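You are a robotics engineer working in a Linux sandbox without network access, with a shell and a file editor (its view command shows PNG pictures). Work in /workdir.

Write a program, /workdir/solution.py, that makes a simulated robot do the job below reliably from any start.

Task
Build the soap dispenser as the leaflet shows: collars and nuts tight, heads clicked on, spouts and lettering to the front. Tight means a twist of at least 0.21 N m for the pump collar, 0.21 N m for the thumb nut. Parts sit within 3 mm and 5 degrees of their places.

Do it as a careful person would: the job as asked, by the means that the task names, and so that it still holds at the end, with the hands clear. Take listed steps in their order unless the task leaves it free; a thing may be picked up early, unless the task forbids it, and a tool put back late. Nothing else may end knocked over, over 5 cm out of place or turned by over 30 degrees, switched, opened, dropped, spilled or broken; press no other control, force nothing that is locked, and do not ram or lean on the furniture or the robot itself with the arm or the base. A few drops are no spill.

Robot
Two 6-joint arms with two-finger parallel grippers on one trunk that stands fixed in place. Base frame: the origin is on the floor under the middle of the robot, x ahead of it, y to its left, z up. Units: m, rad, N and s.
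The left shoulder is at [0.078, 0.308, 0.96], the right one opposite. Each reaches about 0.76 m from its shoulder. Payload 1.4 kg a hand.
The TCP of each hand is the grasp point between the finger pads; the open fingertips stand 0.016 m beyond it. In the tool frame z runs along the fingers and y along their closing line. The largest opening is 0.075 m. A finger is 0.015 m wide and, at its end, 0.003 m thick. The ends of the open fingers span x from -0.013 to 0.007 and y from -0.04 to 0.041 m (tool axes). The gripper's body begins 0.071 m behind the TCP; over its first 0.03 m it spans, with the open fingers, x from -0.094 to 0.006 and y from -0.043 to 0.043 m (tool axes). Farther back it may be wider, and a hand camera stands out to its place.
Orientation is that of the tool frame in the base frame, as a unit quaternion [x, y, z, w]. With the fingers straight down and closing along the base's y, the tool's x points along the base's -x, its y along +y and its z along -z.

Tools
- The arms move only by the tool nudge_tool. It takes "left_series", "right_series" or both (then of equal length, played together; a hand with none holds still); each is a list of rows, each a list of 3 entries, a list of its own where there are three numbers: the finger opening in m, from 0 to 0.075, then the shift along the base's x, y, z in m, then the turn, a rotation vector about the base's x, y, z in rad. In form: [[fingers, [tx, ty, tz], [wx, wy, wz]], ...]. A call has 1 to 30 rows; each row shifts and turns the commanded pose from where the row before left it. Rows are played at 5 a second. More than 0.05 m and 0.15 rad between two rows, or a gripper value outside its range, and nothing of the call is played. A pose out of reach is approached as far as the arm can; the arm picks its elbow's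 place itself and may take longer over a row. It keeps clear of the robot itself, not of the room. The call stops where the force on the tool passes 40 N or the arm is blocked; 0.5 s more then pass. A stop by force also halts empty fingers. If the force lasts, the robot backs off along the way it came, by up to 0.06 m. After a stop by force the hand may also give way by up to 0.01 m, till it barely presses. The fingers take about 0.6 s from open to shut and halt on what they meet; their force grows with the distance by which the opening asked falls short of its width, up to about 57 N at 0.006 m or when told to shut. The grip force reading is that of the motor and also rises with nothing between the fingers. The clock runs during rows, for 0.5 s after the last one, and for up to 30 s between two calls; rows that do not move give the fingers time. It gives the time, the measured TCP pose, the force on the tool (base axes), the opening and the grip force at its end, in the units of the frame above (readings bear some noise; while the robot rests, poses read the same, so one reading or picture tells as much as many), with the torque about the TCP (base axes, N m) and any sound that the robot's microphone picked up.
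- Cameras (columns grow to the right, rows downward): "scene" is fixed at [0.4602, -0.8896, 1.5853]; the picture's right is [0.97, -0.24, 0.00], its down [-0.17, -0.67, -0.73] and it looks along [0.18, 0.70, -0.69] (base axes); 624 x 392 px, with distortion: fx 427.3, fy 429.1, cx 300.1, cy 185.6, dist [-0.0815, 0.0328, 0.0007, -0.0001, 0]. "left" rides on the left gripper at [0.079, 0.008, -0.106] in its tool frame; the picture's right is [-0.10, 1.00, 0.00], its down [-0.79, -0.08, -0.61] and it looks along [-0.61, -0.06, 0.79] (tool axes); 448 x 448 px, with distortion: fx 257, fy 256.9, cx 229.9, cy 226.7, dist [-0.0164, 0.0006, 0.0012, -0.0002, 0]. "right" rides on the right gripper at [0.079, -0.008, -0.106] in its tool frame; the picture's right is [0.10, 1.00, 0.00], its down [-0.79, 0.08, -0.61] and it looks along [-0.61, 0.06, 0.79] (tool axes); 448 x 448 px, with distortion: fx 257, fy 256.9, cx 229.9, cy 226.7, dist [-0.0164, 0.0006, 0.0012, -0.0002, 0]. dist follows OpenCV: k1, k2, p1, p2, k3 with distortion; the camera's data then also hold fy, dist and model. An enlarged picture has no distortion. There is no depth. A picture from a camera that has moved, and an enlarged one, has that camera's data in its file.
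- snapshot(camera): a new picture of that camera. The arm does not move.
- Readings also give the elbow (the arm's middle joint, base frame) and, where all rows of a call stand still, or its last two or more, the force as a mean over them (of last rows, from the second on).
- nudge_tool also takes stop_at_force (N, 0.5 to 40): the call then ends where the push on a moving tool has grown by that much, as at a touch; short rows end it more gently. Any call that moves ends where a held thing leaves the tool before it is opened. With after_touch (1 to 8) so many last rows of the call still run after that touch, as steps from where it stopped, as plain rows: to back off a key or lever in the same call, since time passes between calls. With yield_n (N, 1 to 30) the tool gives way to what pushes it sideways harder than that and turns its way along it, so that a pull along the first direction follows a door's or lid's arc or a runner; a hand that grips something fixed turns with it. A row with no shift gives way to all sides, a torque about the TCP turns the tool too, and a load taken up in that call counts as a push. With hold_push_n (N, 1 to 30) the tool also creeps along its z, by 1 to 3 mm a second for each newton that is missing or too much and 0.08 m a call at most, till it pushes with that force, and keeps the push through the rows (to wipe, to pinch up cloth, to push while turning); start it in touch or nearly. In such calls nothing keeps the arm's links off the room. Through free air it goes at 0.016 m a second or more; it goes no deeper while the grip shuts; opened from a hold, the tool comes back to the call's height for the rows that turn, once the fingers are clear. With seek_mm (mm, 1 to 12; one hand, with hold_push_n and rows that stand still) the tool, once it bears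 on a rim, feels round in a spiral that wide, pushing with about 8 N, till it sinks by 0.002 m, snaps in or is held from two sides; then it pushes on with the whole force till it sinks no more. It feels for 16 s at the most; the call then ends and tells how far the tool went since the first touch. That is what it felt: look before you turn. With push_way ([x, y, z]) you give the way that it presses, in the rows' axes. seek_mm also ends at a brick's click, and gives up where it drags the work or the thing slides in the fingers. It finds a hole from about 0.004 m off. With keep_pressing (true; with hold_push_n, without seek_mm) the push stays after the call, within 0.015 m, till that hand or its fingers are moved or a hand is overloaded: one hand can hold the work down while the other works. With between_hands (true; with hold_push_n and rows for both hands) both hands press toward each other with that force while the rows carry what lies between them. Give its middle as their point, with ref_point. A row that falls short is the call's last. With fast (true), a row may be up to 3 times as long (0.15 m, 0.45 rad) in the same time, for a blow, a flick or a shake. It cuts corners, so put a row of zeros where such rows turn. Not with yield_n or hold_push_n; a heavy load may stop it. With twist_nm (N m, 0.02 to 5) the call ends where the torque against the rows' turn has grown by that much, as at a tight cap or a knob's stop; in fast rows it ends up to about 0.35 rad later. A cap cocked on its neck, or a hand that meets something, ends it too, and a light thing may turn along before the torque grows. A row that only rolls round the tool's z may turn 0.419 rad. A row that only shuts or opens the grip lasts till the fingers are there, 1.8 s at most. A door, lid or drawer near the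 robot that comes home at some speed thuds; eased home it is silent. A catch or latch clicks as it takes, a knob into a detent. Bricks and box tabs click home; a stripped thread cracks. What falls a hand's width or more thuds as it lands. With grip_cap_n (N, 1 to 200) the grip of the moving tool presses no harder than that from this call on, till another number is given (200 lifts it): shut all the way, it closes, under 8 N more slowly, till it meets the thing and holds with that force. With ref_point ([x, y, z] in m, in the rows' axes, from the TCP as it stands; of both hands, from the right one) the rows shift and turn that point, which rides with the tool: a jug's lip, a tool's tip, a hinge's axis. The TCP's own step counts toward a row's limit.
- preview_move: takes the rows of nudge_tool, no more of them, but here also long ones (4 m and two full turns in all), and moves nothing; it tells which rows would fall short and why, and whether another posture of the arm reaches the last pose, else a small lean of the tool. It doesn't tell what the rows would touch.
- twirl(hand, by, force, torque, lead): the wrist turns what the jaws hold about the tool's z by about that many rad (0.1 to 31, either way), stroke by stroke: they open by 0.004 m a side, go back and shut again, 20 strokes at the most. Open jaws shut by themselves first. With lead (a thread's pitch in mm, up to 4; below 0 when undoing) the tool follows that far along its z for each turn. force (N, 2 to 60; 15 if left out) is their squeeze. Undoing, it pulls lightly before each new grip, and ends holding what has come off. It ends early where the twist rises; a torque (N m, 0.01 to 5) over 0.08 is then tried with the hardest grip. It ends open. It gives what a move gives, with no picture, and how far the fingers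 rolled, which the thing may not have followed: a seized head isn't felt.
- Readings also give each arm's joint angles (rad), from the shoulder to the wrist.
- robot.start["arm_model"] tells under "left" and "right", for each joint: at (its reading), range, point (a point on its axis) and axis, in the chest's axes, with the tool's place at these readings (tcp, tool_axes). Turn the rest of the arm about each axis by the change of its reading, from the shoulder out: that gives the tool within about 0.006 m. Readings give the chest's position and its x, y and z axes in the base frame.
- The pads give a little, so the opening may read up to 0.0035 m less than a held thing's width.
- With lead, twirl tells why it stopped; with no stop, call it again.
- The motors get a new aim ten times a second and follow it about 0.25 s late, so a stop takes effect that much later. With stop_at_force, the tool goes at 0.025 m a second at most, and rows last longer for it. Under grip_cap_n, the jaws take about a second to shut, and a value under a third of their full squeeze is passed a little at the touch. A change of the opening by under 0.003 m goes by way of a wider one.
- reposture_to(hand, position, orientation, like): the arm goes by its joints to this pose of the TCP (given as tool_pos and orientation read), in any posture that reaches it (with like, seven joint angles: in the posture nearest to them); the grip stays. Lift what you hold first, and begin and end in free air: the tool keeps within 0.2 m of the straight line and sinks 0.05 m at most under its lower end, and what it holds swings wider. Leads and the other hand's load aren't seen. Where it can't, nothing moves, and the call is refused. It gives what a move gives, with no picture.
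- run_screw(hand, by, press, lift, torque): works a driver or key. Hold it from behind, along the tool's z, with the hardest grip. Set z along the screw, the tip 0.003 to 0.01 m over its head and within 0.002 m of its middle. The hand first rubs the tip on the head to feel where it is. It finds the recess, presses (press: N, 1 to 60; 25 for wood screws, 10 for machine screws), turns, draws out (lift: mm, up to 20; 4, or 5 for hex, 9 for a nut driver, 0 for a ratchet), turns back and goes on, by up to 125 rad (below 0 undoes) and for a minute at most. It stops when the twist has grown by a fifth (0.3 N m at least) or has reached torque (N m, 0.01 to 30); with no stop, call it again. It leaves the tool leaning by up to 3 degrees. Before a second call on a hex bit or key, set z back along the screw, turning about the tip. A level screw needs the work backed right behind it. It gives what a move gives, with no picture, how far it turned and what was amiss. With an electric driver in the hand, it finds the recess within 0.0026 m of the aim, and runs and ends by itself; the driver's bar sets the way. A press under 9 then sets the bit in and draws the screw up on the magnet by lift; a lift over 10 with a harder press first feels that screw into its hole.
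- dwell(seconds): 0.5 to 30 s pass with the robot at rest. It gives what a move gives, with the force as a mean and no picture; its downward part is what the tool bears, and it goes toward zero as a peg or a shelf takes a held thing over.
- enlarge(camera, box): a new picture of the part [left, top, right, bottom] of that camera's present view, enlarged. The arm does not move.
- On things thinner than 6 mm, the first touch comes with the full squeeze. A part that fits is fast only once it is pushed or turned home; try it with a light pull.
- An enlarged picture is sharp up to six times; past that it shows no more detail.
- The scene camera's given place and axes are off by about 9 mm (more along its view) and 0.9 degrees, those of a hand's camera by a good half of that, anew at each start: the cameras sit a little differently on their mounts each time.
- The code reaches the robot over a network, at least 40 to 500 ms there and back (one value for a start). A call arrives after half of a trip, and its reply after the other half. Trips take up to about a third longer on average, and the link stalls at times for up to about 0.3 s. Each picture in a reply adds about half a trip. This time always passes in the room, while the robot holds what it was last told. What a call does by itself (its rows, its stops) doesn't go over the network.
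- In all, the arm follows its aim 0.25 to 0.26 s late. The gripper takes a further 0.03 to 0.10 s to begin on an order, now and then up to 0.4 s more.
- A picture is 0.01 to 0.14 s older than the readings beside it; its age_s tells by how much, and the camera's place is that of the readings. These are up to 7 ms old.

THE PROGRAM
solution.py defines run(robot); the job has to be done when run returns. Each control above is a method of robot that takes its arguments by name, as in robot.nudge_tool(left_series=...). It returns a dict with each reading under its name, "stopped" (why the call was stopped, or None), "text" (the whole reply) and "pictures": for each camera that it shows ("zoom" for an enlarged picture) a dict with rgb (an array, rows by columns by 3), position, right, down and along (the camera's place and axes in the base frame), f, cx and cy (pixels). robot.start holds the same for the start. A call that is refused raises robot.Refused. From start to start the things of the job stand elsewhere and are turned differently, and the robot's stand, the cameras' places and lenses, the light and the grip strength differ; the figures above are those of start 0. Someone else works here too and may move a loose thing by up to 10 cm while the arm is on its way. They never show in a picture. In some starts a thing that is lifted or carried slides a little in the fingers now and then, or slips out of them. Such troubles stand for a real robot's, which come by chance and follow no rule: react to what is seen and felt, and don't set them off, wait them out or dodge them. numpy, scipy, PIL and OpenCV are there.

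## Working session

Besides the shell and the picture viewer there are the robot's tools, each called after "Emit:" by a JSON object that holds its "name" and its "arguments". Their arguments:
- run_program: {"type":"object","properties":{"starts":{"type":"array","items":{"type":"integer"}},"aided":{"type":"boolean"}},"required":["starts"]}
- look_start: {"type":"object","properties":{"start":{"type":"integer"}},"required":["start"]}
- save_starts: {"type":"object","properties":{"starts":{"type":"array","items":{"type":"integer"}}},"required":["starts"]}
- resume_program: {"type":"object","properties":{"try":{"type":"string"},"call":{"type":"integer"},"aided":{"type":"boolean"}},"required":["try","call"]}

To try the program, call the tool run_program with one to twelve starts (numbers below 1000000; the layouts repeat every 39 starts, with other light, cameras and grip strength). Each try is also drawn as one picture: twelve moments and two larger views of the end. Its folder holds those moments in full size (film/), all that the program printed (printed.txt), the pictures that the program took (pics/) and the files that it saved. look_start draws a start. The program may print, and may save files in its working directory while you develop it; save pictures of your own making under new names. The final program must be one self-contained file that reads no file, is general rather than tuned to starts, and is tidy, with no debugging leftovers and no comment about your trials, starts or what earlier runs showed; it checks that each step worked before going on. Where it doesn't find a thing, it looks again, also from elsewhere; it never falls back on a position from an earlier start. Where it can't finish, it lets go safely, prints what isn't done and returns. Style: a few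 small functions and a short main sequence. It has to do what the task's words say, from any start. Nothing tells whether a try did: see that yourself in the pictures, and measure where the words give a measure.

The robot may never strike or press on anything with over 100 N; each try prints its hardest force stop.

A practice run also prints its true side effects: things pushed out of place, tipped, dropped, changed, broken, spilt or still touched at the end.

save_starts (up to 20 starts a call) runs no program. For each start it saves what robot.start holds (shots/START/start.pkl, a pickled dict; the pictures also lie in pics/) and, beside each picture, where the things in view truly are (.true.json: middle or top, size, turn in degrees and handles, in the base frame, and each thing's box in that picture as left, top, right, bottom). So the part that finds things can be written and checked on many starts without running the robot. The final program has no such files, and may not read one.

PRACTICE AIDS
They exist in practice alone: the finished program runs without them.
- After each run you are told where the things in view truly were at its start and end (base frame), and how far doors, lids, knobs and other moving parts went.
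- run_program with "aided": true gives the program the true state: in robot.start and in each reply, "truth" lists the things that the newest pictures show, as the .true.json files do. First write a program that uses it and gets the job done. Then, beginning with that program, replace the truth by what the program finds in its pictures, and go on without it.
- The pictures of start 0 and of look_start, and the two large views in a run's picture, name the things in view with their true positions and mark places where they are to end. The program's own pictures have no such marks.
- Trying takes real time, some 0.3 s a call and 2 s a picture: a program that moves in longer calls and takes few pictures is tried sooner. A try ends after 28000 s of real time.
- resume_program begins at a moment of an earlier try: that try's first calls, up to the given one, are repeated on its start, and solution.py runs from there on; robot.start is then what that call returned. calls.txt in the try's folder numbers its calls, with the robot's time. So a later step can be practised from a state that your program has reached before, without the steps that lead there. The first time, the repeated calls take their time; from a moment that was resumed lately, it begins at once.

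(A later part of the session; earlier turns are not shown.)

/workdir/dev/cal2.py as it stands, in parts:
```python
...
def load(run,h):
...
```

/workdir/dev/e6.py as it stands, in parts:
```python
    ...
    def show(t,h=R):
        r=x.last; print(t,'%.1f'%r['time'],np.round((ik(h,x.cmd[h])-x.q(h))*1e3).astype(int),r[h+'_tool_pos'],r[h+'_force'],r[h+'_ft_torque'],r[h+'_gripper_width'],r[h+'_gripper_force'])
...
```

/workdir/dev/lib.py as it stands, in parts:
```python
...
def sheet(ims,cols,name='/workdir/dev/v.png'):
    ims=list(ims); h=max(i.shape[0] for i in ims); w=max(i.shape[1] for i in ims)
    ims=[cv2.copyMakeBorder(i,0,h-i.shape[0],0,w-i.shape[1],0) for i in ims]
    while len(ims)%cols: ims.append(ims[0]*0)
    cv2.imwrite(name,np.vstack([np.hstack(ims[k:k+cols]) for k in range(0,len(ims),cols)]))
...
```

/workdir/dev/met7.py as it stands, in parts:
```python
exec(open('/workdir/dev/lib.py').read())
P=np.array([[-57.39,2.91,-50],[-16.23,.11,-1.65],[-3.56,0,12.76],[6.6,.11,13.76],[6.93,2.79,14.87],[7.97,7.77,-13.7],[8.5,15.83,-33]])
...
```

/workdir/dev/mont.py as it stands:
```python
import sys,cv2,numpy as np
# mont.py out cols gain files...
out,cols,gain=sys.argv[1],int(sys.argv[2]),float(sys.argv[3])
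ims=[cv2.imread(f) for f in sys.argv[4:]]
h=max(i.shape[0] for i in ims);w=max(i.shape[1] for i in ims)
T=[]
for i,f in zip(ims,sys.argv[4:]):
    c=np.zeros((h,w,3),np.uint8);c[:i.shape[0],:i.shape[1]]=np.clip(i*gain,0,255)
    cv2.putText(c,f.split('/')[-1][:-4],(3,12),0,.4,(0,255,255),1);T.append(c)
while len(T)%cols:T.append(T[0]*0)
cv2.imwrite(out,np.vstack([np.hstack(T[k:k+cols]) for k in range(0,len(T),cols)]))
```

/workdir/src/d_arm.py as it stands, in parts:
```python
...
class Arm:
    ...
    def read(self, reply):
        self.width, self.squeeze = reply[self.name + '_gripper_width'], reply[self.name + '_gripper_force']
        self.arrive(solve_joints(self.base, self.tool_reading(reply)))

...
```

Emit:
{"name": "run_program", "arguments": {"starts": [0,3,5,7,8,12,13,17,19,10], "aided": true}}

```text
start 0: the program ran to its end; ended at 169 s after 66 calls; force stops 0; side effects: none; picture: runs/011_start0/film.png
truly, at the start (base frame, m): dispenser bracket middle [0.604, -0.101, 0.818], turned -94.0 degrees; shampoo refill middle [0.426, -0.025, 0.812], turned 60.0 degrees; pump insert middle [0.645, -0.323, 0.831], turned -90.0 degrees; conditioner refill middle [0.645, 0.27, 0.82], turned -176.0 degrees; pump insert middle [0.645, -0.385, 0.831], turned -90.0 degrees; body wash plate middle [0.568, 0.332, 0.773], turned -94.0 degrees; body wash refill middle [0.754, 0.148, 0.771], turned -128.0 degrees; pump insert middle [0.645, -0.447, 0.831], turned -90.0 degrees; lock bar middle [0.487, 0.247, 0.77], turned -94.0 degrees; pump collar middle [0.578, -0.315, 0.766], turned -90.0 degrees; pump head middle [0.507, -0.315, 0.768], turned -90.0 degrees; pump collar middle [0.578, -0.385, 0.766], turned -90.0 degrees; pump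 head middle [0.507, -0.385, 0.768], turned -90.0 degrees; pump collar middle [0.578, -0.455, 0.766], turned -90.0 degrees; pump head middle [0.507, -0.455, 0.768], turned -90.0 degrees; thumb nut middle [0.445, -0.35, 0.765], turned -90.0 degrees
truly, at the end (base frame, m): dispenser bracket middle [0.604, -0.101, 0.818], turned -94.0 degrees; shampoo plate middle [0.562, 0.242, 0.773], turned -94.0 degrees; shampoo refill middle [0.426, -0.025, 0.812], turned 60.0 degrees; pump insert middle [0.645, -0.323, 0.831], turned -90.0 degrees; conditioner plate middle [0.556, 0.152, 0.773], turned -94.0 degrees; conditioner refill middle [0.645, 0.27, 0.82], turned -176.0 degrees; pump insert middle [0.645, -0.385, 0.831], turned -90.0 degrees; body wash plate middle [0.568, 0.332, 0.773], turned -94.0 degrees; body wash refill middle [0.754, 0.148, 0.771], turned -128.0 degrees; pump insert middle [0.645, -0.447, 0.831], turned -90.0 degrees; lock bar middle [0.487, 0.247, 0.77], turned -94.0 degrees; pump collar middle [0.578, -0.315, 0.766], turned -90.0 degrees; pump head middle [0.507, -0.315, 0.768], turned -90.0 degrees; pump collar middle [0.578, -0.385, 0.766], turned -90.0 degrees; pump head middle [0.507, -0.385, 0.768], turned -90.0 degrees; pump collar middle [0.578, -0.455, 0.766], turned -90.0 degrees
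t 168 calls 66 real 328

start 3: the program ran to its end; ended at 150 s after 62 calls; force stops 0; side effects: none; picture: runs/011_start3/film.png
truly, at the start (base frame, m): dispenser bracket middle [0.511, -0.041, 0.818], turned -118.0 degrees; shampoo plate middle [0.484, 0.282, 0.773], turned -86.0 degrees; shampoo refill middle [0.599, 0.517, 0.771], turned 150.0 degrees; pump insert middle [0.595, -0.273, 0.831], turned -90.0 degrees; conditioner plate middle [0.49, 0.192, 0.773], turned -86.0 degrees; conditioner refill middle [0.68, 0.386, 0.774], turned -171.0 degrees; pump insert middle [0.595, -0.335, 0.831], turned -90.0 degrees; body wash plate middle [0.478, 0.372, 0.773], turned -86.0 degrees; body wash refill middle [0.536, 0.21, 0.82], turned 123.0 degrees; pump insert middle [0.595, -0.397, 0.831], turned -90.0 degrees; lock bar middle [0.41, 0.277, 0.77], turned -86.0 degrees; pump collar middle [0.528, -0.265, 0.766], turned -90.0 degrees; pump head middle [0.457, -0.265, 0.768], turned -90.0 degrees; pump collar middle [0.528, -0.335, 0.766], turned -90.0 degrees; pump head middle [0.457, -0.335, 0.768], turned -90.0 degrees; pump collar middle [0.528, -0.405, 0.766], turned -90.0 degrees
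truly, at the end (base frame, m): dispenser bracket middle [0.511, -0.041, 0.818], turned -118.0 degrees; shampoo refill middle [0.599, 0.517, 0.771], turned 150.0 degrees; pump insert middle [0.595, -0.273, 0.831], turned -90.0 degrees; conditioner plate middle [0.49, 0.192, 0.773], turned -86.0 degrees; conditioner refill middle [0.68, 0.386, 0.774], turned -171.0 degrees; pump insert middle [0.595, -0.335, 0.831], turned -90.0 degrees; body wash plate middle [0.478, 0.372, 0.773], turned -86.0 degrees; body wash refill middle [0.536, 0.21, 0.82], turned 123.0 degrees; pump insert middle [0.595, -0.397, 0.831], turned -90.0 degrees; lock bar middle [0.41, 0.277, 0.77], turned -86.0 degrees; pump collar middle [0.528, -0.265, 0.766], turned -90.0 degrees; pump head middle [0.457, -0.265, 0.768], turned -90.0 degrees; pump collar middle [0.528, -0.335, 0.766], turned -90.0 degrees; pump head middle [0.457, -0.335, 0.768], turned -90.0 degrees; pump collar middle [0.528, -0.405, 0.766], turned -90.0 degrees; pump head middle [0.457, -0.405, 0.768], turned -90.0 degrees
t 149 calls 62 real 310

start 5: the program ran to its end; ended at 81 s after 43 calls; force stops 0; side effects: none; picture: runs/011_start5/film.png
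truly, at the start (base frame, m): dispenser bracket middle [0.421, -0.101, 0.818], turned -163.0 degrees; shampoo plate middle [0.418, 0.308, 0.773], turned -90.0 degrees; shampoo refill middle [0.651, 0.15, 0.812], turned -28.0 degrees; pump insert middle [0.545, -0.273, 0.831], turned -90.0 degrees; conditioner plate middle [0.418, 0.218, 0.773], turned -90.0 degrees; conditioner refill middle [0.601, 0.246, 0.812], turned -35.0 degrees; pump insert middle [0.545, -0.335, 0.831], turned -90.0 degrees; body wash plate middle [0.418, 0.398, 0.773], turned -90.0 degrees; body wash refill middle [0.332, 0.065, 0.812], turned -120.0 degrees; pump insert middle [0.545, -0.397, 0.831], turned -90.0 degrees; lock bar middle [0.343, 0.308, 0.77], turned -90.0 degrees; pump collar middle [0.478, -0.265, 0.766], turned -90.0 degrees; pump head middle [0.407, -0.265, 0.768], turned -90.0 degrees; pump collar middle [0.478, -0.335, 0.766], turned -90.0 degrees; pump head middle [0.407, -0.335, 0.768], turned -90.0 degrees; pump collar middle [0.478, -0.405, 0.766], turned -90.0 degrees
truly, at the end (base frame, m): dispenser bracket middle [0.421, -0.101, 0.818], turned -163.0 degrees; shampoo plate middle [0.418, 0.308, 0.773], turned -90.0 degrees; shampoo refill middle [0.651, 0.15, 0.812], turned -28.0 degrees; pump insert middle [0.545, -0.273, 0.831], turned -90.0 degrees; conditioner plate middle [0.418, 0.218, 0.773], turned -90.0 degrees; conditioner refill middle [0.601, 0.246, 0.812], turned -35.0 degrees; pump insert middle [0.545, -0.335, 0.831], turned -90.0 degrees; body wash plate middle [0.418, 0.398, 0.773], turned -90.0 degrees; body wash refill middle [0.332, 0.065, 0.812], turned -120.0 degrees; pump insert middle [0.545, -0.397, 0.831], turned -90.0 degrees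; lock bar middle [0.343, 0.308, 0.77], turned -90.0 degrees; pump collar middle [0.478, -0.265, 0.766], turned -90.0 degrees; pump head middle [0.407, -0.265, 0.768], turned -90.0 degrees; pump collar middle [0.478, -0.335, 0.766], turned -90.0 degrees; pump head middle [0.407, -0.335, 0.768], turned -90.0 degrees; pump collar middle [0.478, -0.405, 0.766], turned -90.0 degrees
^^^^^^^^^^^^^^^^^^^^^^^^^^^^^^^^^^^^^^
  File "solution.py", line 1334, in g
    try: return f(*a, **k)
                ~^^^^^^^^^
  File "solution.py", line 1197, in comb
    raise Trouble('cannot find the ' + ', '.join(thing.name for thing in things))
<run_path>.Trouble: cannot find the right mat

t 81 calls 43 real 98

start 7: the program ran to its end; ended at 146 s after 64 calls; force stops 0; side effects: none; picture: runs/011_start7/film.png
truly, at the start (base frame, m): dispenser bracket middle [0.422, 0.017, 0.818], turned -96.0 degrees; shampoo plate middle [0.528, 0.325, 0.773], turned -90.0 degrees; shampoo refill middle [0.671, 0.514, 0.812], turned -140.0 degrees; pump insert middle [0.645, -0.223, 0.831], turned -90.0 degrees; conditioner plate middle [0.528, 0.235, 0.773], turned -90.0 degrees; conditioner refill middle [0.75, 0.229, 0.812], turned -111.0 degrees; pump insert middle [0.645, -0.285, 0.831], turned -90.0 degrees; body wash plate middle [0.528, 0.415, 0.773], turned -90.0 degrees; body wash refill middle [0.764, 0.37, 0.812], turned -4.0 degrees; pump insert middle [0.645, -0.347, 0.831], turned -90.0 degrees; lock bar middle [0.453, 0.325, 0.77], turned -90.0 degrees; pump collar middle [0.578, -0.215, 0.766], turned -90.0 degrees; pump head middle [0.507, -0.215, 0.768], turned -90.0 degrees; pump collar middle [0.578, -0.285, 0.766], turned -90.0 degrees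; pump head middle [0.507, -0.285, 0.768], turned -90.0 degrees; pump collar middle [0.578, -0.355, 0.766], turned -90.0 degrees
truly, at the end (base frame, m): dispenser bracket middle [0.422, 0.017, 0.818], turned -96.0 degrees; shampoo plate middle [0.528, 0.325, 0.773], turned -90.0 degrees; shampoo refill middle [0.671, 0.514, 0.812], turned -140.0 degrees; pump insert middle [0.645, -0.223, 0.831], turned -90.0 degrees; conditioner plate middle [0.528, 0.235, 0.773], turned -90.0 degrees; conditioner refill middle [0.75, 0.229, 0.812], turned -111.0 degrees; pump insert middle [0.645, -0.285, 0.831], turned -90.0 degrees; body wash plate middle [0.528, 0.415, 0.773], turned -90.0 degrees; body wash refill middle [0.764, 0.37, 0.812], turned -4.0 degrees; pump insert middle [0.645, -0.347, 0.831], turned -90.0 degrees; lock bar middle [0.453, 0.325, 0.77], turned -90.0 degrees; pump collar middle [0.578, -0.215, 0.766], turned -90.0 degrees; pump head middle [0.507, -0.215, 0.768], turned -90.0 degrees; pump collar middle [0.578, -0.285, 0.766], turned -90.0 degrees; pump head middle [0.507, -0.285, 0.768], turned -90.0 degrees; pump collar middle [0.578, -0.355, 0.766], turned -90.0 degrees
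t 146 calls 64 real 304

start 8: the program ran to its end; ended at 166 s after 64 calls; force stops 0; side effects: none; picture: runs/011_start8/film.png
truly, at the start (base frame, m): dispenser bracket middle [0.424, 0.036, 0.818], turned 29.0 degrees; shampoo plate middle [0.426, 0.382, 0.773], turned -91.0 degrees; shampoo refill middle [0.465, 0.181, 0.812], turned 150.0 degrees; pump insert middle [0.545, -0.173, 0.831], turned -90.0 degrees; conditioner plate middle [0.424, 0.292, 0.773], turned -91.0 degrees; conditioner refill middle [0.618, 0.427, 0.812], turned -1.0 degrees; pump insert middle [0.545, -0.235, 0.831], turned -90.0 degrees; body wash plate middle [0.427, 0.472, 0.773], turned -91.0 degrees; body wash refill middle [0.505, 0.463, 0.82], turned 74.0 degrees; pump insert middle [0.545, -0.297, 0.831], turned -90.0 degrees; lock bar middle [0.351, 0.383, 0.77], turned -91.0 degrees; pump collar middle [0.478, -0.165, 0.766], turned -90.0 degrees; pump head middle [0.407, -0.165, 0.768], turned -90.0 degrees; pump collar middle [0.478, -0.235, 0.766], turned -90.0 degrees; pump head middle [0.407, -0.235, 0.768], turned -90.0 degrees; pump collar middle [0.478, -0.305, 0.766], turned -90.0 degrees
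truly, at the end (base frame, m): dispenser bracket middle [0.424, 0.036, 0.818], turned 29.0 degrees; shampoo plate middle [0.426, 0.382, 0.773], turned -91.0 degrees; shampoo refill middle [0.465, 0.181, 0.812], turned 150.0 degrees; pump insert middle [0.545, -0.173, 0.831], turned -90.0 degrees; conditioner plate middle [0.424, 0.292, 0.773], turned -91.0 degrees; conditioner refill middle [0.618, 0.427, 0.812], turned -1.0 degrees; pump insert middle [0.545, -0.235, 0.831], turned -90.0 degrees; body wash plate middle [0.427, 0.472, 0.773], turned -91.0 degrees; body wash refill middle [0.505, 0.463, 0.82], turned 74.0 degrees; pump insert middle [0.545, -0.297, 0.831], turned -90.0 degrees; lock bar middle [0.351, 0.383, 0.77], turned -91.0 degrees; pump collar middle [0.478, -0.165, 0.766], turned -90.0 degrees; pump head middle [0.407, -0.165, 0.768], turned -90.0 degrees; pump collar middle [0.478, -0.235, 0.766], turned -90.0 degrees; pump head middle [0.407, -0.235, 0.768], turned -90.0 degrees; pump collar middle [0.478, -0.305, 0.766], turned -90.0 degrees
t 166 calls 64 real 342

start 12: the program ran to its end; ended at 155 s after 62 calls; force stops 0; side effects: none; picture: runs/011_start12/film.png
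truly, at the start (base frame, m): dispenser bracket middle [0.444, -0.091, 0.818], turned -94.0 degrees; shampoo plate middle [0.378, 0.225, 0.773], turned -90.0 degrees; shampoo refill middle [0.588, 0.215, 0.774], turned -10.0 degrees; pump insert middle [0.495, -0.323, 0.831], turned -90.0 degrees; conditioner plate middle [0.378, 0.135, 0.773], turned -90.0 degrees; conditioner refill middle [0.587, 0.281, 0.771], turned -122.0 degrees; pump insert middle [0.495, -0.385, 0.831], turned -90.0 degrees; body wash plate middle [0.378, 0.315, 0.773], turned -90.0 degrees; body wash refill middle [0.279, -0.031, 0.812], turned 15.0 degrees; pump insert middle [0.495, -0.447, 0.831], turned -90.0 degrees; lock bar middle [0.303, 0.225, 0.77], turned -90.0 degrees; pump collar middle [0.428, -0.315, 0.766], turned -90.0 degrees; pump head middle [0.357, -0.315, 0.768], turned -90.0 degrees; pump collar middle [0.428, -0.385, 0.766], turned -90.0 degrees; pump head middle [0.357, -0.385, 0.768], turned -90.0 degrees; pump collar middle [0.428, -0.455, 0.766], turned -90.0 degrees
truly, at the end (base frame, m): dispenser bracket middle [0.444, -0.091, 0.818], turned -94.0 degrees; shampoo plate middle [0.378, 0.225, 0.773], turned -90.0 degrees; shampoo refill middle [0.588, 0.215, 0.774], turned -10.0 degrees; pump insert middle [0.495, -0.323, 0.831], turned -90.0 degrees; conditioner plate middle [0.378, 0.135, 0.773], turned -90.0 degrees; conditioner refill middle [0.587, 0.281, 0.771], turned -122.0 degrees; pump insert middle [0.495, -0.385, 0.831], turned -90.0 degrees; body wash plate middle [0.378, 0.315, 0.773], turned -90.0 degrees; body wash refill middle [0.279, -0.031, 0.812], turned 15.0 degrees; pump insert middle [0.495, -0.447, 0.831], turned -90.0 degrees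; lock bar middle [0.303, 0.225, 0.77], turned -90.0 degrees; pump collar middle [0.428, -0.315, 0.766], turned -90.0 degrees; pump head middle [0.357, -0.315, 0.768], turned -90.0 degrees; pump collar middle [0.428, -0.385, 0.766], turned -90.0 degrees; pump head middle [0.357, -0.385, 0.768], turned -90.0 degrees; pump collar middle [0.428, -0.455, 0.766], turned -90.0 degrees
t 154 calls 62 real 299

start 13: the program ran to its end; ended at 161 s after 60 calls; force stops 0; side effects: none; picture: runs/011_start13/film.png
truly, at the start (base frame, m): dispenser bracket middle [0.531, -0.07, 0.818], turned -30.0 degrees; shampoo plate middle [0.522, 0.299, 0.773], turned -91.0 degrees; shampoo refill middle [0.454, 0.091, 0.812], turned -28.0 degrees; pump insert middle [0.645, -0.273, 0.831], turned -90.0 degrees; conditioner plate middle [0.521, 0.209, 0.773], turned -91.0 degrees; conditioner refill middle [0.743, 0.203, 0.812], turned -4.0 degrees; pump insert middle [0.645, -0.335, 0.831], turned -90.0 degrees; body wash plate middle [0.524, 0.389, 0.773], turned -91.0 degrees; body wash refill middle [0.575, 0.353, 0.82], turned -81.0 degrees; pump insert middle [0.645, -0.397, 0.831], turned -90.0 degrees; lock bar middle [0.447, 0.3, 0.77], turned -91.0 degrees; pump collar middle [0.578, -0.265, 0.766], turned -90.0 degrees; pump head middle [0.507, -0.265, 0.768], turned -90.0 degrees; pump collar middle [0.578, -0.335, 0.766], turned -90.0 degrees; pump head middle [0.507, -0.335, 0.768], turned -90.0 degrees; pump collar middle [0.578, -0.405, 0.766], turned -90.0 degrees
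truly, at the end (base frame, m): dispenser bracket middle [0.531, -0.07, 0.818], turned -30.0 degrees; shampoo plate middle [0.522, 0.299, 0.773], turned -91.0 degrees; shampoo refill middle [0.454, 0.091, 0.812], turned -28.0 degrees; pump insert middle [0.645, -0.273, 0.831], turned -90.0 degrees; conditioner plate middle [0.521, 0.209, 0.773], turned -91.0 degrees; conditioner refill middle [0.743, 0.203, 0.812], turned -4.0 degrees; pump insert middle [0.645, -0.335, 0.831], turned -90.0 degrees; body wash plate middle [0.524, 0.389, 0.773], turned -91.0 degrees; body wash refill middle [0.575, 0.353, 0.82], turned -81.0 degrees; pump insert middle [0.645, -0.397, 0.831], turned -90.0 degrees; lock bar middle [0.447, 0.3, 0.77], turned -91.0 degrees; pump collar middle [0.578, -0.265, 0.766], turned -90.0 degrees; pump head middle [0.507, -0.265, 0.768], turned -90.0 degrees; pump collar middle [0.578, -0.335, 0.766], turned -90.0 degrees; pump head middle [0.507, -0.335, 0.768], turned -90.0 degrees; pump collar middle [0.578, -0.405, 0.766], turned -90.0 degrees
t 160 calls 60 real 298

start 17: the program ran to its end; ended at 56 s after 28 calls; force stops 0; side effects: none; picture: runs/011_start17/film.png
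truly, at the start (base frame, m): dispenser bracket middle [0.372, -0.148, 0.818], turned -171.0 degrees; shampoo plate middle [0.378, 0.175, 0.773], turned -90.0 degrees; shampoo refill middle [0.517, 0.411, 0.771], turned -6.0 degrees; pump insert middle [0.495, -0.373, 0.831], turned -90.0 degrees; conditioner plate middle [0.378, 0.085, 0.773], turned -90.0 degrees; conditioner refill middle [0.435, -0.019, 0.812], turned -19.0 degrees; pump insert middle [0.495, -0.435, 0.831], turned -90.0 degrees; body wash plate middle [0.378, 0.265, 0.773], turned -90.0 degrees; body wash refill middle [0.302, -0.031, 0.812], turned 72.0 degrees; pump insert middle [0.495, -0.497, 0.831], turned -90.0 degrees; lock bar middle [0.303, 0.175, 0.77], turned -90.0 degrees; pump collar middle [0.428, -0.365, 0.766], turned -90.0 degrees; pump head middle [0.357, -0.365, 0.768], turned -90.0 degrees; pump collar middle [0.428, -0.435, 0.766], turned -90.0 degrees; pump head middle [0.357, -0.435, 0.768], turned -90.0 degrees; pump collar middle [0.428, -0.505, 0.766], turned -90.0 degrees
truly, at the end (base frame, m): dispenser bracket middle [0.372, -0.148, 0.818], turned -171.0 degrees; shampoo plate middle [0.378, 0.175, 0.773], turned -90.0 degrees; shampoo refill middle [0.517, 0.411, 0.771], turned -6.0 degrees; pump insert middle [0.495, -0.373, 0.831], turned -90.0 degrees; conditioner plate middle [0.378, 0.085, 0.773], turned -90.0 degrees; conditioner refill middle [0.435, -0.019, 0.812], turned -19.0 degrees; pump insert middle [0.495, -0.435, 0.831], turned -90.0 degrees; body wash plate middle [0.378, 0.265, 0.773], turned -90.0 degrees; body wash refill middle [0.302, -0.031, 0.812], turned 72.0 degrees; pump insert middle [0.495, -0.497, 0.831], turned -90.0 degrees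; lock bar middle [0.303, 0.175, 0.77], turned -90.0 degrees; pump collar middle [0.428, -0.365, 0.766], turned -90.0 degrees; pump head middle [0.357, -0.365, 0.768], turned -90.0 degrees; pump collar middle [0.428, -0.435, 0.766], turned -90.0 degrees; pump head middle [0.357, -0.435, 0.768], turned -90.0 degrees; pump collar middle [0.428, -0.505, 0.766], turned -90.0 degrees
^^^^^^^^^^^^^^^^^^^^^^^^^^^^^^^^^^^^^^^
  File "solution.py", line 1334, in g
    try: return f(*a, **k)
                ~^^^^^^^^^
  File "solution.py", line 1197, in comb
    raise Trouble('cannot find the ' + ', '.join(thing.name for thing in things))
<run_path>.Trouble: cannot find the left mat

t 55 calls 28 real 87

start 19: the program ran to its end; ended at 139 s after 60 calls; force stops 0; side effects: none; picture: runs/011_start19/film.png
truly, at the start (base frame, m): dispenser bracket middle [0.478, -0.043, 0.818], turned 30.0 degrees; shampoo plate middle [0.509, 0.331, 0.773], turned -96.0 degrees; shampoo refill middle [0.557, 0.56, 0.771], turned -179.0 degrees; pump insert middle [0.595, -0.223, 0.831], turned -90.0 degrees; conditioner refill middle [0.685, 0.279, 0.812], turned 152.0 degrees; pump insert middle [0.595, -0.285, 0.831], turned -90.0 degrees; body wash plate middle [0.518, 0.421, 0.773], turned -96.0 degrees; body wash refill middle [0.715, 0.434, 0.774], turned -128.0 degrees; pump insert middle [0.595, -0.347, 0.831], turned -90.0 degrees; lock bar middle [0.434, 0.339, 0.77], turned -96.0 degrees; pump collar middle [0.528, -0.215, 0.766], turned -90.0 degrees; pump head middle [0.457, -0.215, 0.768], turned -90.0 degrees; pump collar middle [0.528, -0.285, 0.766], turned -90.0 degrees; pump head middle [0.457, -0.285, 0.768], turned -90.0 degrees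; pump collar middle [0.528, -0.355, 0.766], turned -90.0 degrees; pump head middle [0.457, -0.355, 0.768], turned -90.0 degrees
truly, at the end (base frame, m): dispenser bracket middle [0.478, -0.043, 0.818], turned 30.0 degrees; shampoo plate middle [0.509, 0.331, 0.773], turned -96.0 degrees; shampoo refill middle [0.557, 0.56, 0.771], turned -179.0 degrees; pump insert middle [0.595, -0.223, 0.831], turned -90.0 degrees; conditioner refill middle [0.685, 0.279, 0.812], turned 152.0 degrees; pump insert middle [0.595, -0.285, 0.831], turned -90.0 degrees; body wash plate middle [0.518, 0.421, 0.773], turned -96.0 degrees; body wash refill middle [0.715, 0.434, 0.774], turned -128.0 degrees; pump insert middle [0.595, -0.347, 0.831], turned -90.0 degrees; lock bar middle [0.434, 0.339, 0.77], turned -96.0 degrees; pump collar middle [0.528, -0.215, 0.766], turned -90.0 degrees; pump head middle [0.457, -0.215, 0.768], turned -90.0 degrees; pump collar middle [0.528, -0.285, 0.766], turned -90.0 degrees; pump head middle [0.457, -0.285, 0.768], turned -90.0 degrees; pump collar middle [0.528, -0.355, 0.766], turned -90.0 degrees; pump head middle [0.457, -0.355, 0.768], turned -90.0 degrees
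t 139 calls 60 real 292

start 10: the program ran to its end; ended at 180 s after 64 calls; force stops 0; side effects: none; picture: runs/011_start10/film.png
truly, at the start (base frame, m): dispenser bracket middle [0.404, -0.077, 0.818], turned -106.0 degrees; shampoo plate middle [0.478, 0.225, 0.773], turned -90.0 degrees; shampoo refill middle [0.54, 0.186, 0.82], turned 48.0 degrees; pump insert middle [0.595, -0.323, 0.831], turned -90.0 degrees; conditioner plate middle [0.478, 0.135, 0.773], turned -90.0 degrees; conditioner refill middle [0.7, 0.342, 0.812], turned -32.0 degrees; pump insert middle [0.595, -0.385, 0.831], turned -90.0 degrees; body wash plate middle [0.478, 0.315, 0.773], turned -90.0 degrees; body wash refill middle [0.652, 0.243, 0.812], turned 165.0 degrees; pump insert middle [0.595, -0.447, 0.831], turned -90.0 degrees; lock bar middle [0.403, 0.225, 0.77], turned -90.0 degrees; pump collar middle [0.528, -0.315, 0.766], turned -90.0 degrees; pump head middle [0.457, -0.315, 0.768], turned -90.0 degrees; pump collar middle [0.528, -0.385, 0.766], turned -90.0 degrees; pump head middle [0.457, -0.385, 0.768], turned -90.0 degrees; pump collar middle [0.528, -0.455, 0.766], turned -90.0 degrees
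truly, at the end (base frame, m): dispenser bracket middle [0.404, -0.077, 0.818], turned -106.0 degrees; shampoo plate middle [0.478, 0.225, 0.773], turned -90.0 degrees; shampoo refill middle [0.54, 0.186, 0.82], turned 48.0 degrees; pump insert middle [0.595, -0.323, 0.831], turned -90.0 degrees; conditioner plate middle [0.478, 0.135, 0.773], turned -90.0 degrees; conditioner refill middle [0.7, 0.342, 0.812], turned -32.0 degrees; pump insert middle [0.595, -0.385, 0.831], turned -90.0 degrees; body wash plate middle [0.478, 0.315, 0.773], turned -90.0 degrees; body wash refill middle [0.652, 0.243, 0.812], turned 165.0 degrees; pump insert middle [0.595, -0.447, 0.831], turned -90.0 degrees; lock bar middle [0.403, 0.225, 0.77], turned -90.0 degrees; pump collar middle [0.528, -0.315, 0.766], turned -90.0 degrees; pump head middle [0.457, -0.315, 0.768], turned -90.0 degrees; pump collar middle [0.528, -0.385, 0.766], turned -90.0 degrees; pump head middle [0.457, -0.385, 0.768], turned -90.0 degrees; pump collar middle [0.528, -0.455, 0.766], turned -90.0 degrees
t 180 calls 64 real 371
```

```bash
cd /workdir; cut -c1-175 runs/011_start12/log.txt | head -64; grep -h -E "discover" runs/011_start17/log.txt runs/011_start5/log.txt | cut -c1-150
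```

```text
   4.7 c1    > left joints allow a turn about the tool's z of: [1.92, -2.443]
   7.2 c2    > right joints allow a turn about the tool's z of: [2.443, -1.92]
   7.2 c2 calibrate left left mat 
   8.5 c3    > left joints allow a turn about the tool's z of: [1.92, -2.443]
   8.5 c4  fingers left True sc 0.59 tint 1.00 n 211 sur 2.7 (0.24 -3.24 -2.75 | 0.03 0.34 -0.06)
  10.5 c5    > left joints allow a turn about the tool's z of: [1.92, -2.443]
  10.5 c6  fingers left True sc 0.55 tint 1.00 n 171 sur 0.4 (-0.00 -3.30 -2.83 | 0.01 0.45 -0.08)
  10.5 c6 comb 
  13.2 c7    > left joints allow a turn about the tool's z of: [2.269, -2.094]
  13.2 c8  discover l left mat sc 0.46 tint 0.86 n 1009 sur 8.1 (296.4 201.2 756.8 | -4.1 1.4 2.5)  2.4s
  18.3 c9    > left joints allow a turn about the tool's z of: [2.269, -2.094]
  18.3 c10  discover l left mat sc 0.48 tint 0.89 n 1310 sur 6.0 (286.3 205.5 754.1 | -3.3 2.4 3.0)  2.6s
  23.4 c11    > left hand out of reach, approached as far as the arm can: row 6 (row 6: the arm would meet the robot's body; short by 0.005 m and 0.017 rad)
  23.4 c11    > left joints allow a turn about the tool's z of: [0.0, -1.92]
  23.4 c12  fit l left mat OK sc 0.46 tint 0.91 n 1786 sur 3.1 moved (-3.62 -0.34 -2.25 | -0.68 0.82 -0.63)  0.6s
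  28.1 c13    > left joints allow a turn about the tool's z of: [0.698, -3.491]
  28.1 c14  fit l left mat OK sc 0.49 tint 1.00 n 1811 sur 2.6 moved (1.50 1.62 0.11 | 0.35 -0.17 0.45)  0.6s
  31.9 c15    > left joints allow a turn about the tool's z of: [1.571, -2.618]
  31.9 c16  fit l left mat OK sc 0.48 tint 0.98 n 1518 sur 0.6 moved (-1.73 0.54 -0.09 | 0.08 0.22 0.02)  0.5s
  37.4 c17    > left joints allow a turn about the tool's z of: [3.665, -0.524]
  37.4 c18  fit l left mat OK sc 0.53 tint 0.89 n 1643 sur 0.6 moved (0.05 -1.39 0.15 | -0.19 -0.02 0.08)  0.5s
  41.3 c19    > left joints allow a turn about the tool's z of: [3.491, -1.047]
  41.3 c20  fit l left mat OK sc 0.46 tint 0.77 n 1750 sur 1.0 moved (-0.74 -0.74 -0.24 | -0.22 0.04 0.15)  0.5s
  41.3 c20 calibrate right right mat 
  43.7 c21    > right joints allow a turn about the tool's z of: [2.443, -1.92]
  43.7 c22  fingers right True sc 0.70 tint 1.00 n 222 sur 2.0 (1.28 -0.65 1.43 | 0.21 -0.26 -0.13)
  45.6 c23    > right joints allow a turn about the tool's z of: [2.443, -1.92]
  45.6 c24  fingers right True sc 0.65 tint 1.00 n 174 sur 6.2 (0.76 -0.56 2.20 | 0.26 -0.27 -0.17)
  45.6 c24 comb 
  48.4 c25    > left joints allow a turn about the tool's z of: [2.094, -2.269]
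  50.4 c26    > right joints allow a turn about the tool's z of: [2.094, -2.269]
  50.4 c27  discover r right mat sc 0.45 tint 0.94 n 511 sur 4.8 (473.1 -383.8 738.9 | -2.8 3.7 5.9)  1.9s
  55.1 c28    > right joints allow a turn about the tool's z of: [2.094, -2.269]
  55.1 c29  discover r right mat sc 0.46 tint 0.94 n 717 sur 4.4 (459.3 -368.2 729.9 | -1.4 4.5 5.9)  1.8s
  59.0 c30    > right hand out of reach, approached as far as the arm can: row 4 (row 4: the arm would meet the robot's body; short by 0.007 m and 0.017 rad)
  59.0 c30    > right joints allow a turn about the tool's z of: [2.094, -1.92]
  59.0 c31  fit r right mat OK sc 0.39 tint 0.93 n 1184 sur 8.6 moved (-1.33 -3.24 -9.47 | -0.84 1.10 -0.54)  0.4s
  63.4 c32    > right joints allow a turn about the tool's z of: [0.698, -3.491]
  63.4 c33  fit r right mat OK sc 0.37 tint 0.92 n 1154 sur 14.8 moved (3.04 -1.23 3.82 | 0.68 -0.09 0.13)  0.4s
  67.1 c34    > right joints allow a turn about the tool's z of: [1.571, -2.618]
  67.1 c35  fit r right mat OK sc 0.49 tint 0.95 n 897 sur 5.4 moved (1.88 -0.16 -1.01 | -0.20 -0.03 -0.07)  0.4s
  72.4 c36    > right joints allow a turn about the tool's z of: [3.665, -0.524]
  72.4 c37  fit r right mat OK sc 0.48 tint 0.91 n 1134 sur 11.3 moved (1.55 -3.19 -0.19 | 0.22 -0.08 -0.43)  0.4s
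  76.1 c38    > right joints allow a turn about the tool's z of: [3.316, -1.047]
  76.1 c39  fit r right mat OK sc 0.39 tint 0.94 n 1101 sur 2.9 moved (-0.84 -1.73 -0.15 | 0.05 0.09 -0.21)  0.4s
  76.1 c39 take_stock right right mat 
  79.8 c40    > right joints allow a turn about the tool's z of: [2.269, -2.094]
  79.8 c41  fit r right mat OK sc 0.50 tint 0.96 n 714 sur 3.4 moved (-0.33 -0.49 -0.82 | -0.12 0.20 0.12)  0.2s
  79.8 c41  discover r insert 1 sc 0.38 tint 1.00 n 82 sur 0.1 (509.3 -350.4 761.9 | -0.0 -0.1 3.9) truth [ 14.  -27.4   0.4] tilt 0 0.3s
  79.8 c41  discover r insert 2 sc 0.36 tint 0.94 n 78 sur 0.1 (513.6 -411.8 761.6 | -0.2 -0.2 4.0) truth [ 18.3 -27.2   0.2] tilt 0 0.2s
  79.8 c41  discover r insert 3 sc 0.30 tint 1.00 n 39 sur 0.1 (505.2 -288.6 762.1 | 0.2 -0.4 4.0) truth [ 9.7 34.5  0.6] tilt 0 0.1s
  79.8 c41  discover r collar 1 sc 0.58 tint 1.00 n 61 sur 0.2 (447.8 -424.2 757.9 | 0.0 0.0 -0.3) truth [20.8 29.6  0.5] tilt 0 0.3s
  79.8 c41  discover r collar 2 sc 0.56 tint 0.94 n 59 sur 0.0 (443.3 -354.6 757.9 | 0.0 0.0 0.8) truth [15.6 30.4  0.5] tilt 0 0.3s
  79.8 c41  discover r collar 3 sc 0.54 tint 0.82 n 54 sur 0.6 (438.7 -284.9 758.0 | 0.0 0.0 0.3) truth [11.2 32.2  0.5] tilt 0 0.2s
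  79.8 c41  discover r nut 1 sc 0.73 tint 0.83 n 63 sur 1.7 (309.0 -328.8 757.9 | 0.0 -0.0 0.6)  0.3s
  79.8 c41  discover r nut 2 sc 0.68 tint 0.81 n 88 sur 1.3 (313.6 -399.0 758.1 | -0.0 0.0 0.3)  0.2s
  79.8 c41  discover r head 1 sc 0.44 tint 1.00 n 96 sur 0.3 (381.4 -288.8 757.7 | -0.0 0.0 3.1) truth [11.3 25.5  0.1] tilt 0 2.8s
  79.8 c41  discover r head 2 sc 0.44 tint 1.00 n 92 sur 0.3 (385.8 -359.2 757.8 | 0.0 0.0 3.3) truth [15.1 25.2  0.1] tilt 0 2.7s
  79.8 c41  discover r head 3 sc 0.45 tint 0.97 n 90 sur 0.5 (390.3 -429.2 757.7 | 0.0 0.0 1.6) truth [ 19.5 -45.4   0.1] tilt 0 2.6s
  79.8 c41 comb 
  94.1 c42    > right joints allow a turn about the tool's z of: [2.269, -2.094]
  94.1 c43  discover r bracket sc 0.44 tint 0.96 n 574 sur 2.4 (448.3 -64.0 748.2 | -0.3 0.7 -0.0) truth [-0.3 26.2  0. ] tilt 0 8.6s
 104.9 c44    > right hand out of reach, approached as far as the arm can: row 4 (row 4: joint 4 at its end (1 is at the shoulder); short by 0.006 m and 0.0 rad)
 104.9 c44    > right joints allow a turn about the tool's z of: [2.094, -2.094]
  13.9 c8  discover l left mat none   0.1s
  17.1 c10  discover l left mat none   0.1s
  21.1 c12  discover l left mat sc 0.52 tint 0.64 n 873 sur 3.0 (290.7 164.0 752.1 | -1.7 2.2 0.5)  2.1s
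  26.9 c14  discover l left mat none   0.0s
  30.6 c16  discover l left mat none   2.6s
  37.1 c18  discover l left mat none   0.1s
  40.3 c20  discover l left mat none   0.1s
  43.8 c22  discover l left mat none   0.6s
  48.5 c24  discover l left mat none   0.1s
  51.7 c26  discover l left mat none   0.1s
  55.4 c28  discover l left mat none   0.4s
  12.2 c8  discover l left mat sc 0.46 tint 0.89 n 908 sur 5.4 (358.2 321.9 759.7 | 2.5 -2.9 -2.2)  1.6s
  16.4 c10  discover l left mat sc 0.48 tint 0.89 n 1455 sur 5.8 (353.7 323.6 756.6 | 2.6 -2.8 -2.0)  2.4s
  49.4 c27  discover r right mat none   0.7s
  53.1 c29  discover r right mat none   0.7s
  57.6 c31  discover r right mat none   0.1s
  61.2 c33  discover r right mat none   0.3s
  64.5 c35  discover r right mat none   0.3s
  68.3 c37  discover r right mat none   0.3s
  72.7 c39  discover r right mat none   0.7s
  76.5 c41  discover r right mat none   0.8s
  80.7 c43  discover r right mat none   0.7s
```

```bash
cd /workdir && python3 dev/mont.py dev/v.png 4 1.3 runs/011_start17/pics/00{8}_zoom.png runs/011_start17/pics/008_zoom.png runs/011_start17/pics/012_zoom.png runs/011_start17/pics/014_zoom.png runs/011_start5/pics/027_zoom.png runs/011_start5/pics/029_zoom.png 2>/dev/null || python3 dev/mont.py dev/v.png 3 1.3 runs/011_start17/pics/008_zoom.png runs/011_start17/pics/012_zoom.png runs/011_start17/pics/014_zoom.png runs/011_start5/pics/027_zoom.png runs/011_start5/pics/029_zoom.png runs/011_start5/pics/008_zoom.png; head -c 1500 runs/011_start12/calls.txt; grep -h "out of reach" runs/011_*/log.txt | sed 's/.*(row/(row/' | sed 's/row [0-9]*: //' | sort | uniq -c | sort -rn | head -40
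```

```text
1 4.7 s nudge_tool
2 7.2 s nudge_tool
3 8.5 s nudge_tool
4 8.8 s enlarge
5 10.5 s nudge_tool
6 10.8 s enlarge
7 13.2 s nudge_tool
8 13.4 s enlarge
9 18.3 s nudge_tool
10 18.5 s enlarge
11 23.4 s nudge_tool
12 23.6 s enlarge
13 28.1 s nudge_tool
14 28.3 s enlarge
15 31.9 s nudge_tool
16 32.2 s enlarge
17 37.4 s nudge_tool
18 37.7 s enlarge
19 41.3 s nudge_tool
20 41.6 s enlarge
21 43.7 s nudge_tool
22 44.0 s enlarge
23 45.6 s nudge_tool
24 45.8 s enlarge
25 48.4 s nudge_tool
26 50.4 s nudge_tool
27 50.6 s enlarge
28 55.1 s nudge_tool
29 55.3 s enlarge
30 59.0 s nudge_tool
31 59.2 s enlarge
32 63.4 s nudge_tool
33 63.6 s enlarge
34 67.1 s nudge_tool
35 67.3 s enlarge
36 72.4 s nudge_tool
37 72.6 s enlarge
38 76.1 s nudge_tool
39 76.3 s enlarge
40 79.8 s nudge_tool
41 80.2 s enlarge
42 94.1 s nudge_tool
43 94.4 s enlarge
44 104.9 s nudge_tool
45 105.2 s enlarge
46 112.0 s nudge_tool
47 112.3 s enlarge
48 115.1 s nudge_tool
49 118.6 s nudge_tool
50 118.9 s enlarge
51 122.6 s nudge_tool
52 122.9 s enlarge
53 126.2 s nudge_tool
54 126.5 s enlarge
55 132.8 s nudge_tool
56 133.0 s enlarge
57 138.5 s nudge_tool
58 138.8 s enlarge
59 147.0 s nudge_tool
60 147.3 s enlarge
61 154.2 s nudge_tool
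62 154.4 s enlarge
      1 (the arm would meet the robot's body; short by 0.007 m and 0.017 rad)
      1 (the arm would meet the robot's body; short by 0.005 m and 0.017 rad)
      1 (joint 4 at its end (1 is at the shoulder); short by 0.017 m and 0.052 rad)
      1 (joint 4 at its end (1 is at the shoulder); short by 0.006 m and 0.0 rad)[ WARN:0@0.019] global loadsave.cpp:275 findDecoder imread_('runs/011_start17/pics/008_zoom.png'): can't open/read file: check file path/integrity
[ WARN:0@0.030] global loadsave.cpp:275 findDecoder imread_('runs/011_start17/pics/014_zoom.png'): can't open/read file: check file path/integrity
[ WARN:0@0.030] global loadsave.cpp:275 findDecoder imread_('runs/011_start5/pics/027_zoom.png'): can't open/read file: check file path/integrity
[ WARN:0@0.030] global loadsave.cpp:275 findDecoder imread_('runs/011_start5/pics/029_zoom.png'): can't open/read file: check file path/integrity
[ WARN:0@0.030] global loadsave.cpp:275 findDecoder imread_('runs/011_start5/pics/008_zoom.png'): can't open/read file: check file path/integrity
Traceback (most recent call last):
  File "/workdir/dev/mont.py", line 5, in <module>
    h=max(i.shape[0] for i in ims);w=max(i.shape[1] for i in ims)
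  File "/workdir/dev/mont.py", line 5, in <genexpr>
    h=max(i.shape[0] for i in ims);w=max(i.shape[1] for i in ims)
          ^^^^^^^
AttributeError: 'NoneType' object has no attribute 'shape'
```

View /workdir/dev/v.png

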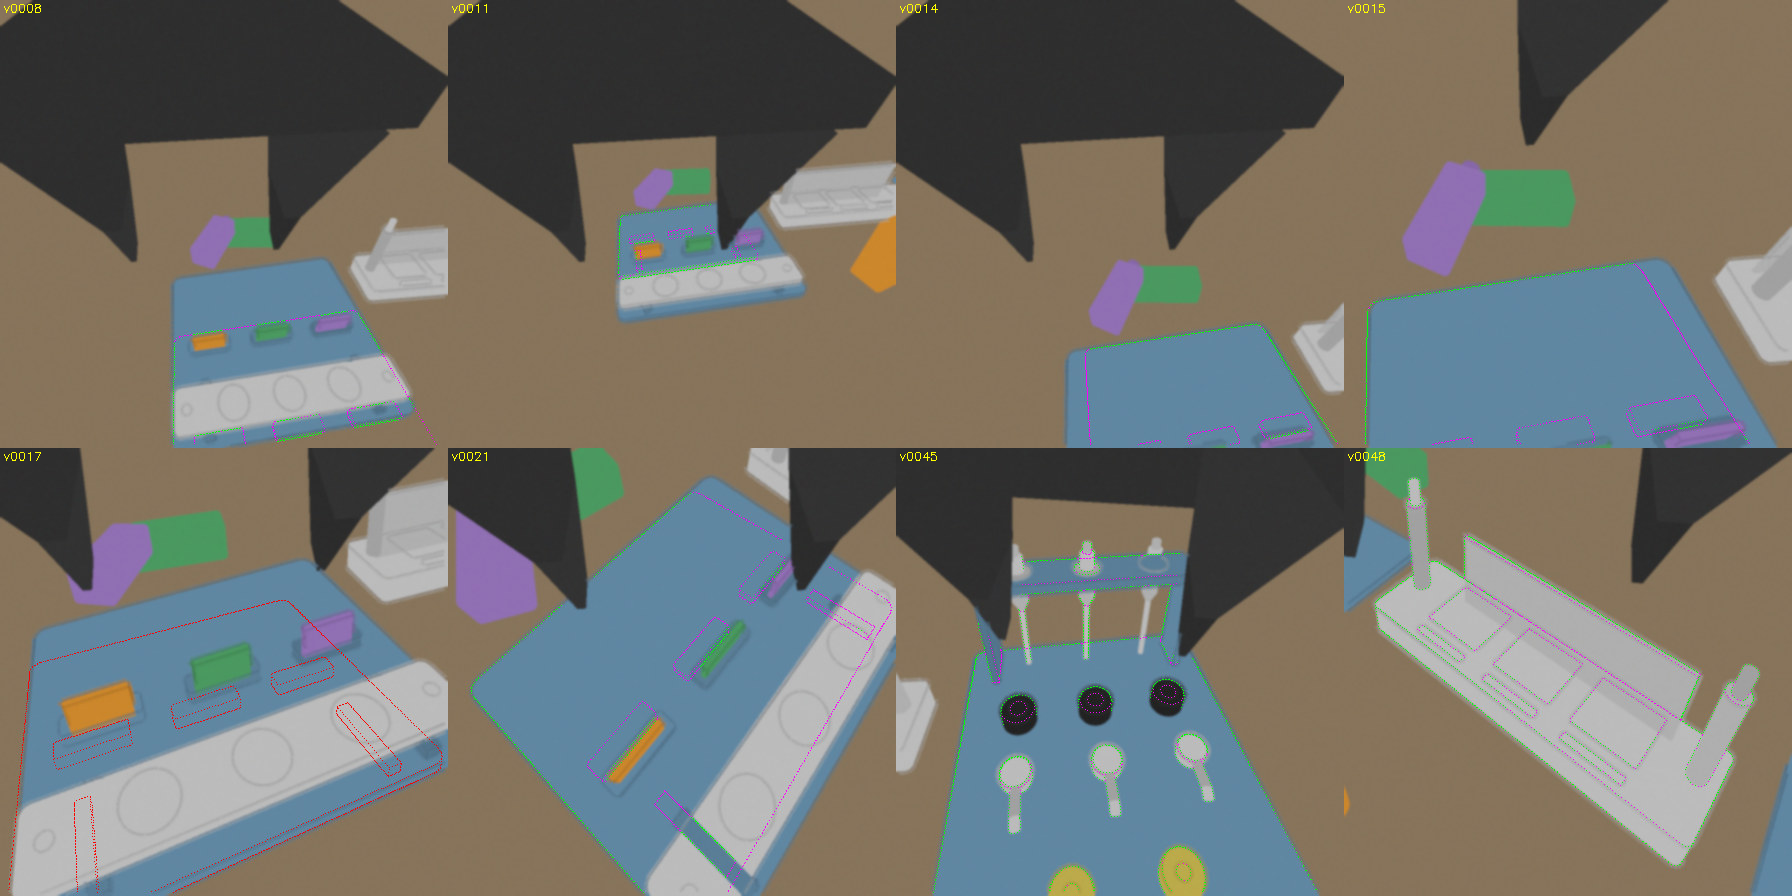

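```bash
cd /workdir && ls runs/011_start17 runs/011_start17/pics runs/011_start5/pics | tr '\n' ' '; cat runs/011_start17/pics/0*zoom.json | head -c 600
```

```text
runs/011_start17: calls.txt cp_0028.pkl film film.png fits.pkl log.txt pics printed.txt solution.py v0012.jpg  runs/011_start17/pics: 000_left.json 000_left.png 000_right.json 000_right.png 000_scene.json 000_scene.png 005_zoom.json 005_zoom.png 007_zoom.json 007_zoom.png 010_zoom.json 010_zoom.png 012_zoom.json 012_zoom.png 015_zoom.json 015_zoom.png 018_zoom.json 018_zoom.png 020_zoom.json 020_zoom.png 023_zoom.json 023_zoom.png 025_zoom.json 025_zoom.png 028_zoom.json 028_zoom.png 030_zoom.json 030_zoom.png 033_zoom.json 033_zoom.png 035_zoom.json 035_zoom.png  runs/011_start5/pics: 000_left.json 000_left.png 000_right.json 000_right.png 000_scene.json 000_scene.png 005_zoom.json 005_zoom.png 007_zoom.json 007_zoom.png 010_zoom.json 010_zoom.png 012_zoom.json 012_zoom.png 015_zoom.json 015_zoom.png 017_zoom.json 017_zoom.png 020_zoom.json 020_zoom.png 023_zoom.json 023_zoom.png 025_zoom.json 025_zoom.png 028_zoom.json 028_zoom.png 030_zoom.json 030_zoom.png 034_zoom.json 034_zoom.png 036_zoom.json 036_zoom.png 039_zoom.json 039_zoom.png 041_zoom.json 041_zoom.png 044_zoom.json 044_zoom.png 046_zoom.json 046_zoom.png 049_zoom.json 049_zoom.png 051_zoom.json 051_zoom.png 054_zoom.json 054_zoom.png {"position": [0.1664, 0.347, 1.1548], "right": [0.0969, 0.9947, 0.0335], "down": [0.5786, -0.0837, 0.8113], "along": [0.8098, -0.0592, -0.5837], "f": 865.0, "cx": 221.7, "cy": 244.1, "age_s": 0.027}{"position": [0.1665, 0.3468, 1.1547], "right": [0.0966, 0.9947, 0.0351], "down": [0.5797, -0.0849, 0.8104], "along": [0.809, -0.0579, -0.5849], "f": 684.7, "cx": 206.8, "cy": 268.2, "age_s": 0.047}{"position": [0.1882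, 0.3012, 1.1414], "right": [0.0953, 0.9951, 0.0275], "down": [0.5777, -0.0778, 0.8126], "along": [0.8107, -0.0616, -0.5822], "f": 250.6, "cx": 230.3, "cy": 228.2, "age_s": 0.053}{"pos
```

```bash
cd /workdir && cat >> dev/lib.py <<'EOF'
def picfile(run,call):
    run=run if '/' in run else '/workdir/runs/'+run
    calls=[int(l.split()[0]) for l in open(run+'/calls.txt') if 'enlarge' in l]; fs=sorted(glob.glob(run+'/pics/*_zoom.png'),key=lambda f:int(f.split('/')[-1].split('_')[0]))
    return fs[len(fs)-len(calls)+calls.index(call)]
def pic(run,call):
    import json; f=picfile(run,call); d=json.load(open(f[:-3]+'json')); d['rgb']=cv2.imread(f)[...,::-1].copy(); return d
EOF
cat > dev/show.py <<'EOF'
# show.py cols run call call ... [run call ...] : raw pictures (upright), v<call> for overlays
exec(open('/workdir/dev/lib.py').read())
ims=[]
for a in sys.argv[2:]:
    if '_' in a: run=a; continue
    im=cv2.imread(f'/workdir/runs/{run}/v{int(a[1:]):04d}.jpg') if a[0]=='v' else np.clip(255*(pic(run,int(a))['rgb'][::-1,::-1,::-1]/255)**.75,0,255).astype(np.uint8)
    im=im.copy(); cv2.putText(im,run[4:]+' '+a,(3,12),0,.4,(0,255,255),1); ims.append(im)
sheet(ims,int(sys.argv[1]))
EOF
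python3 dev/show.py 3 011_start17 8 12 14 011_start5 27 29 8
```

```text
(no output)
```

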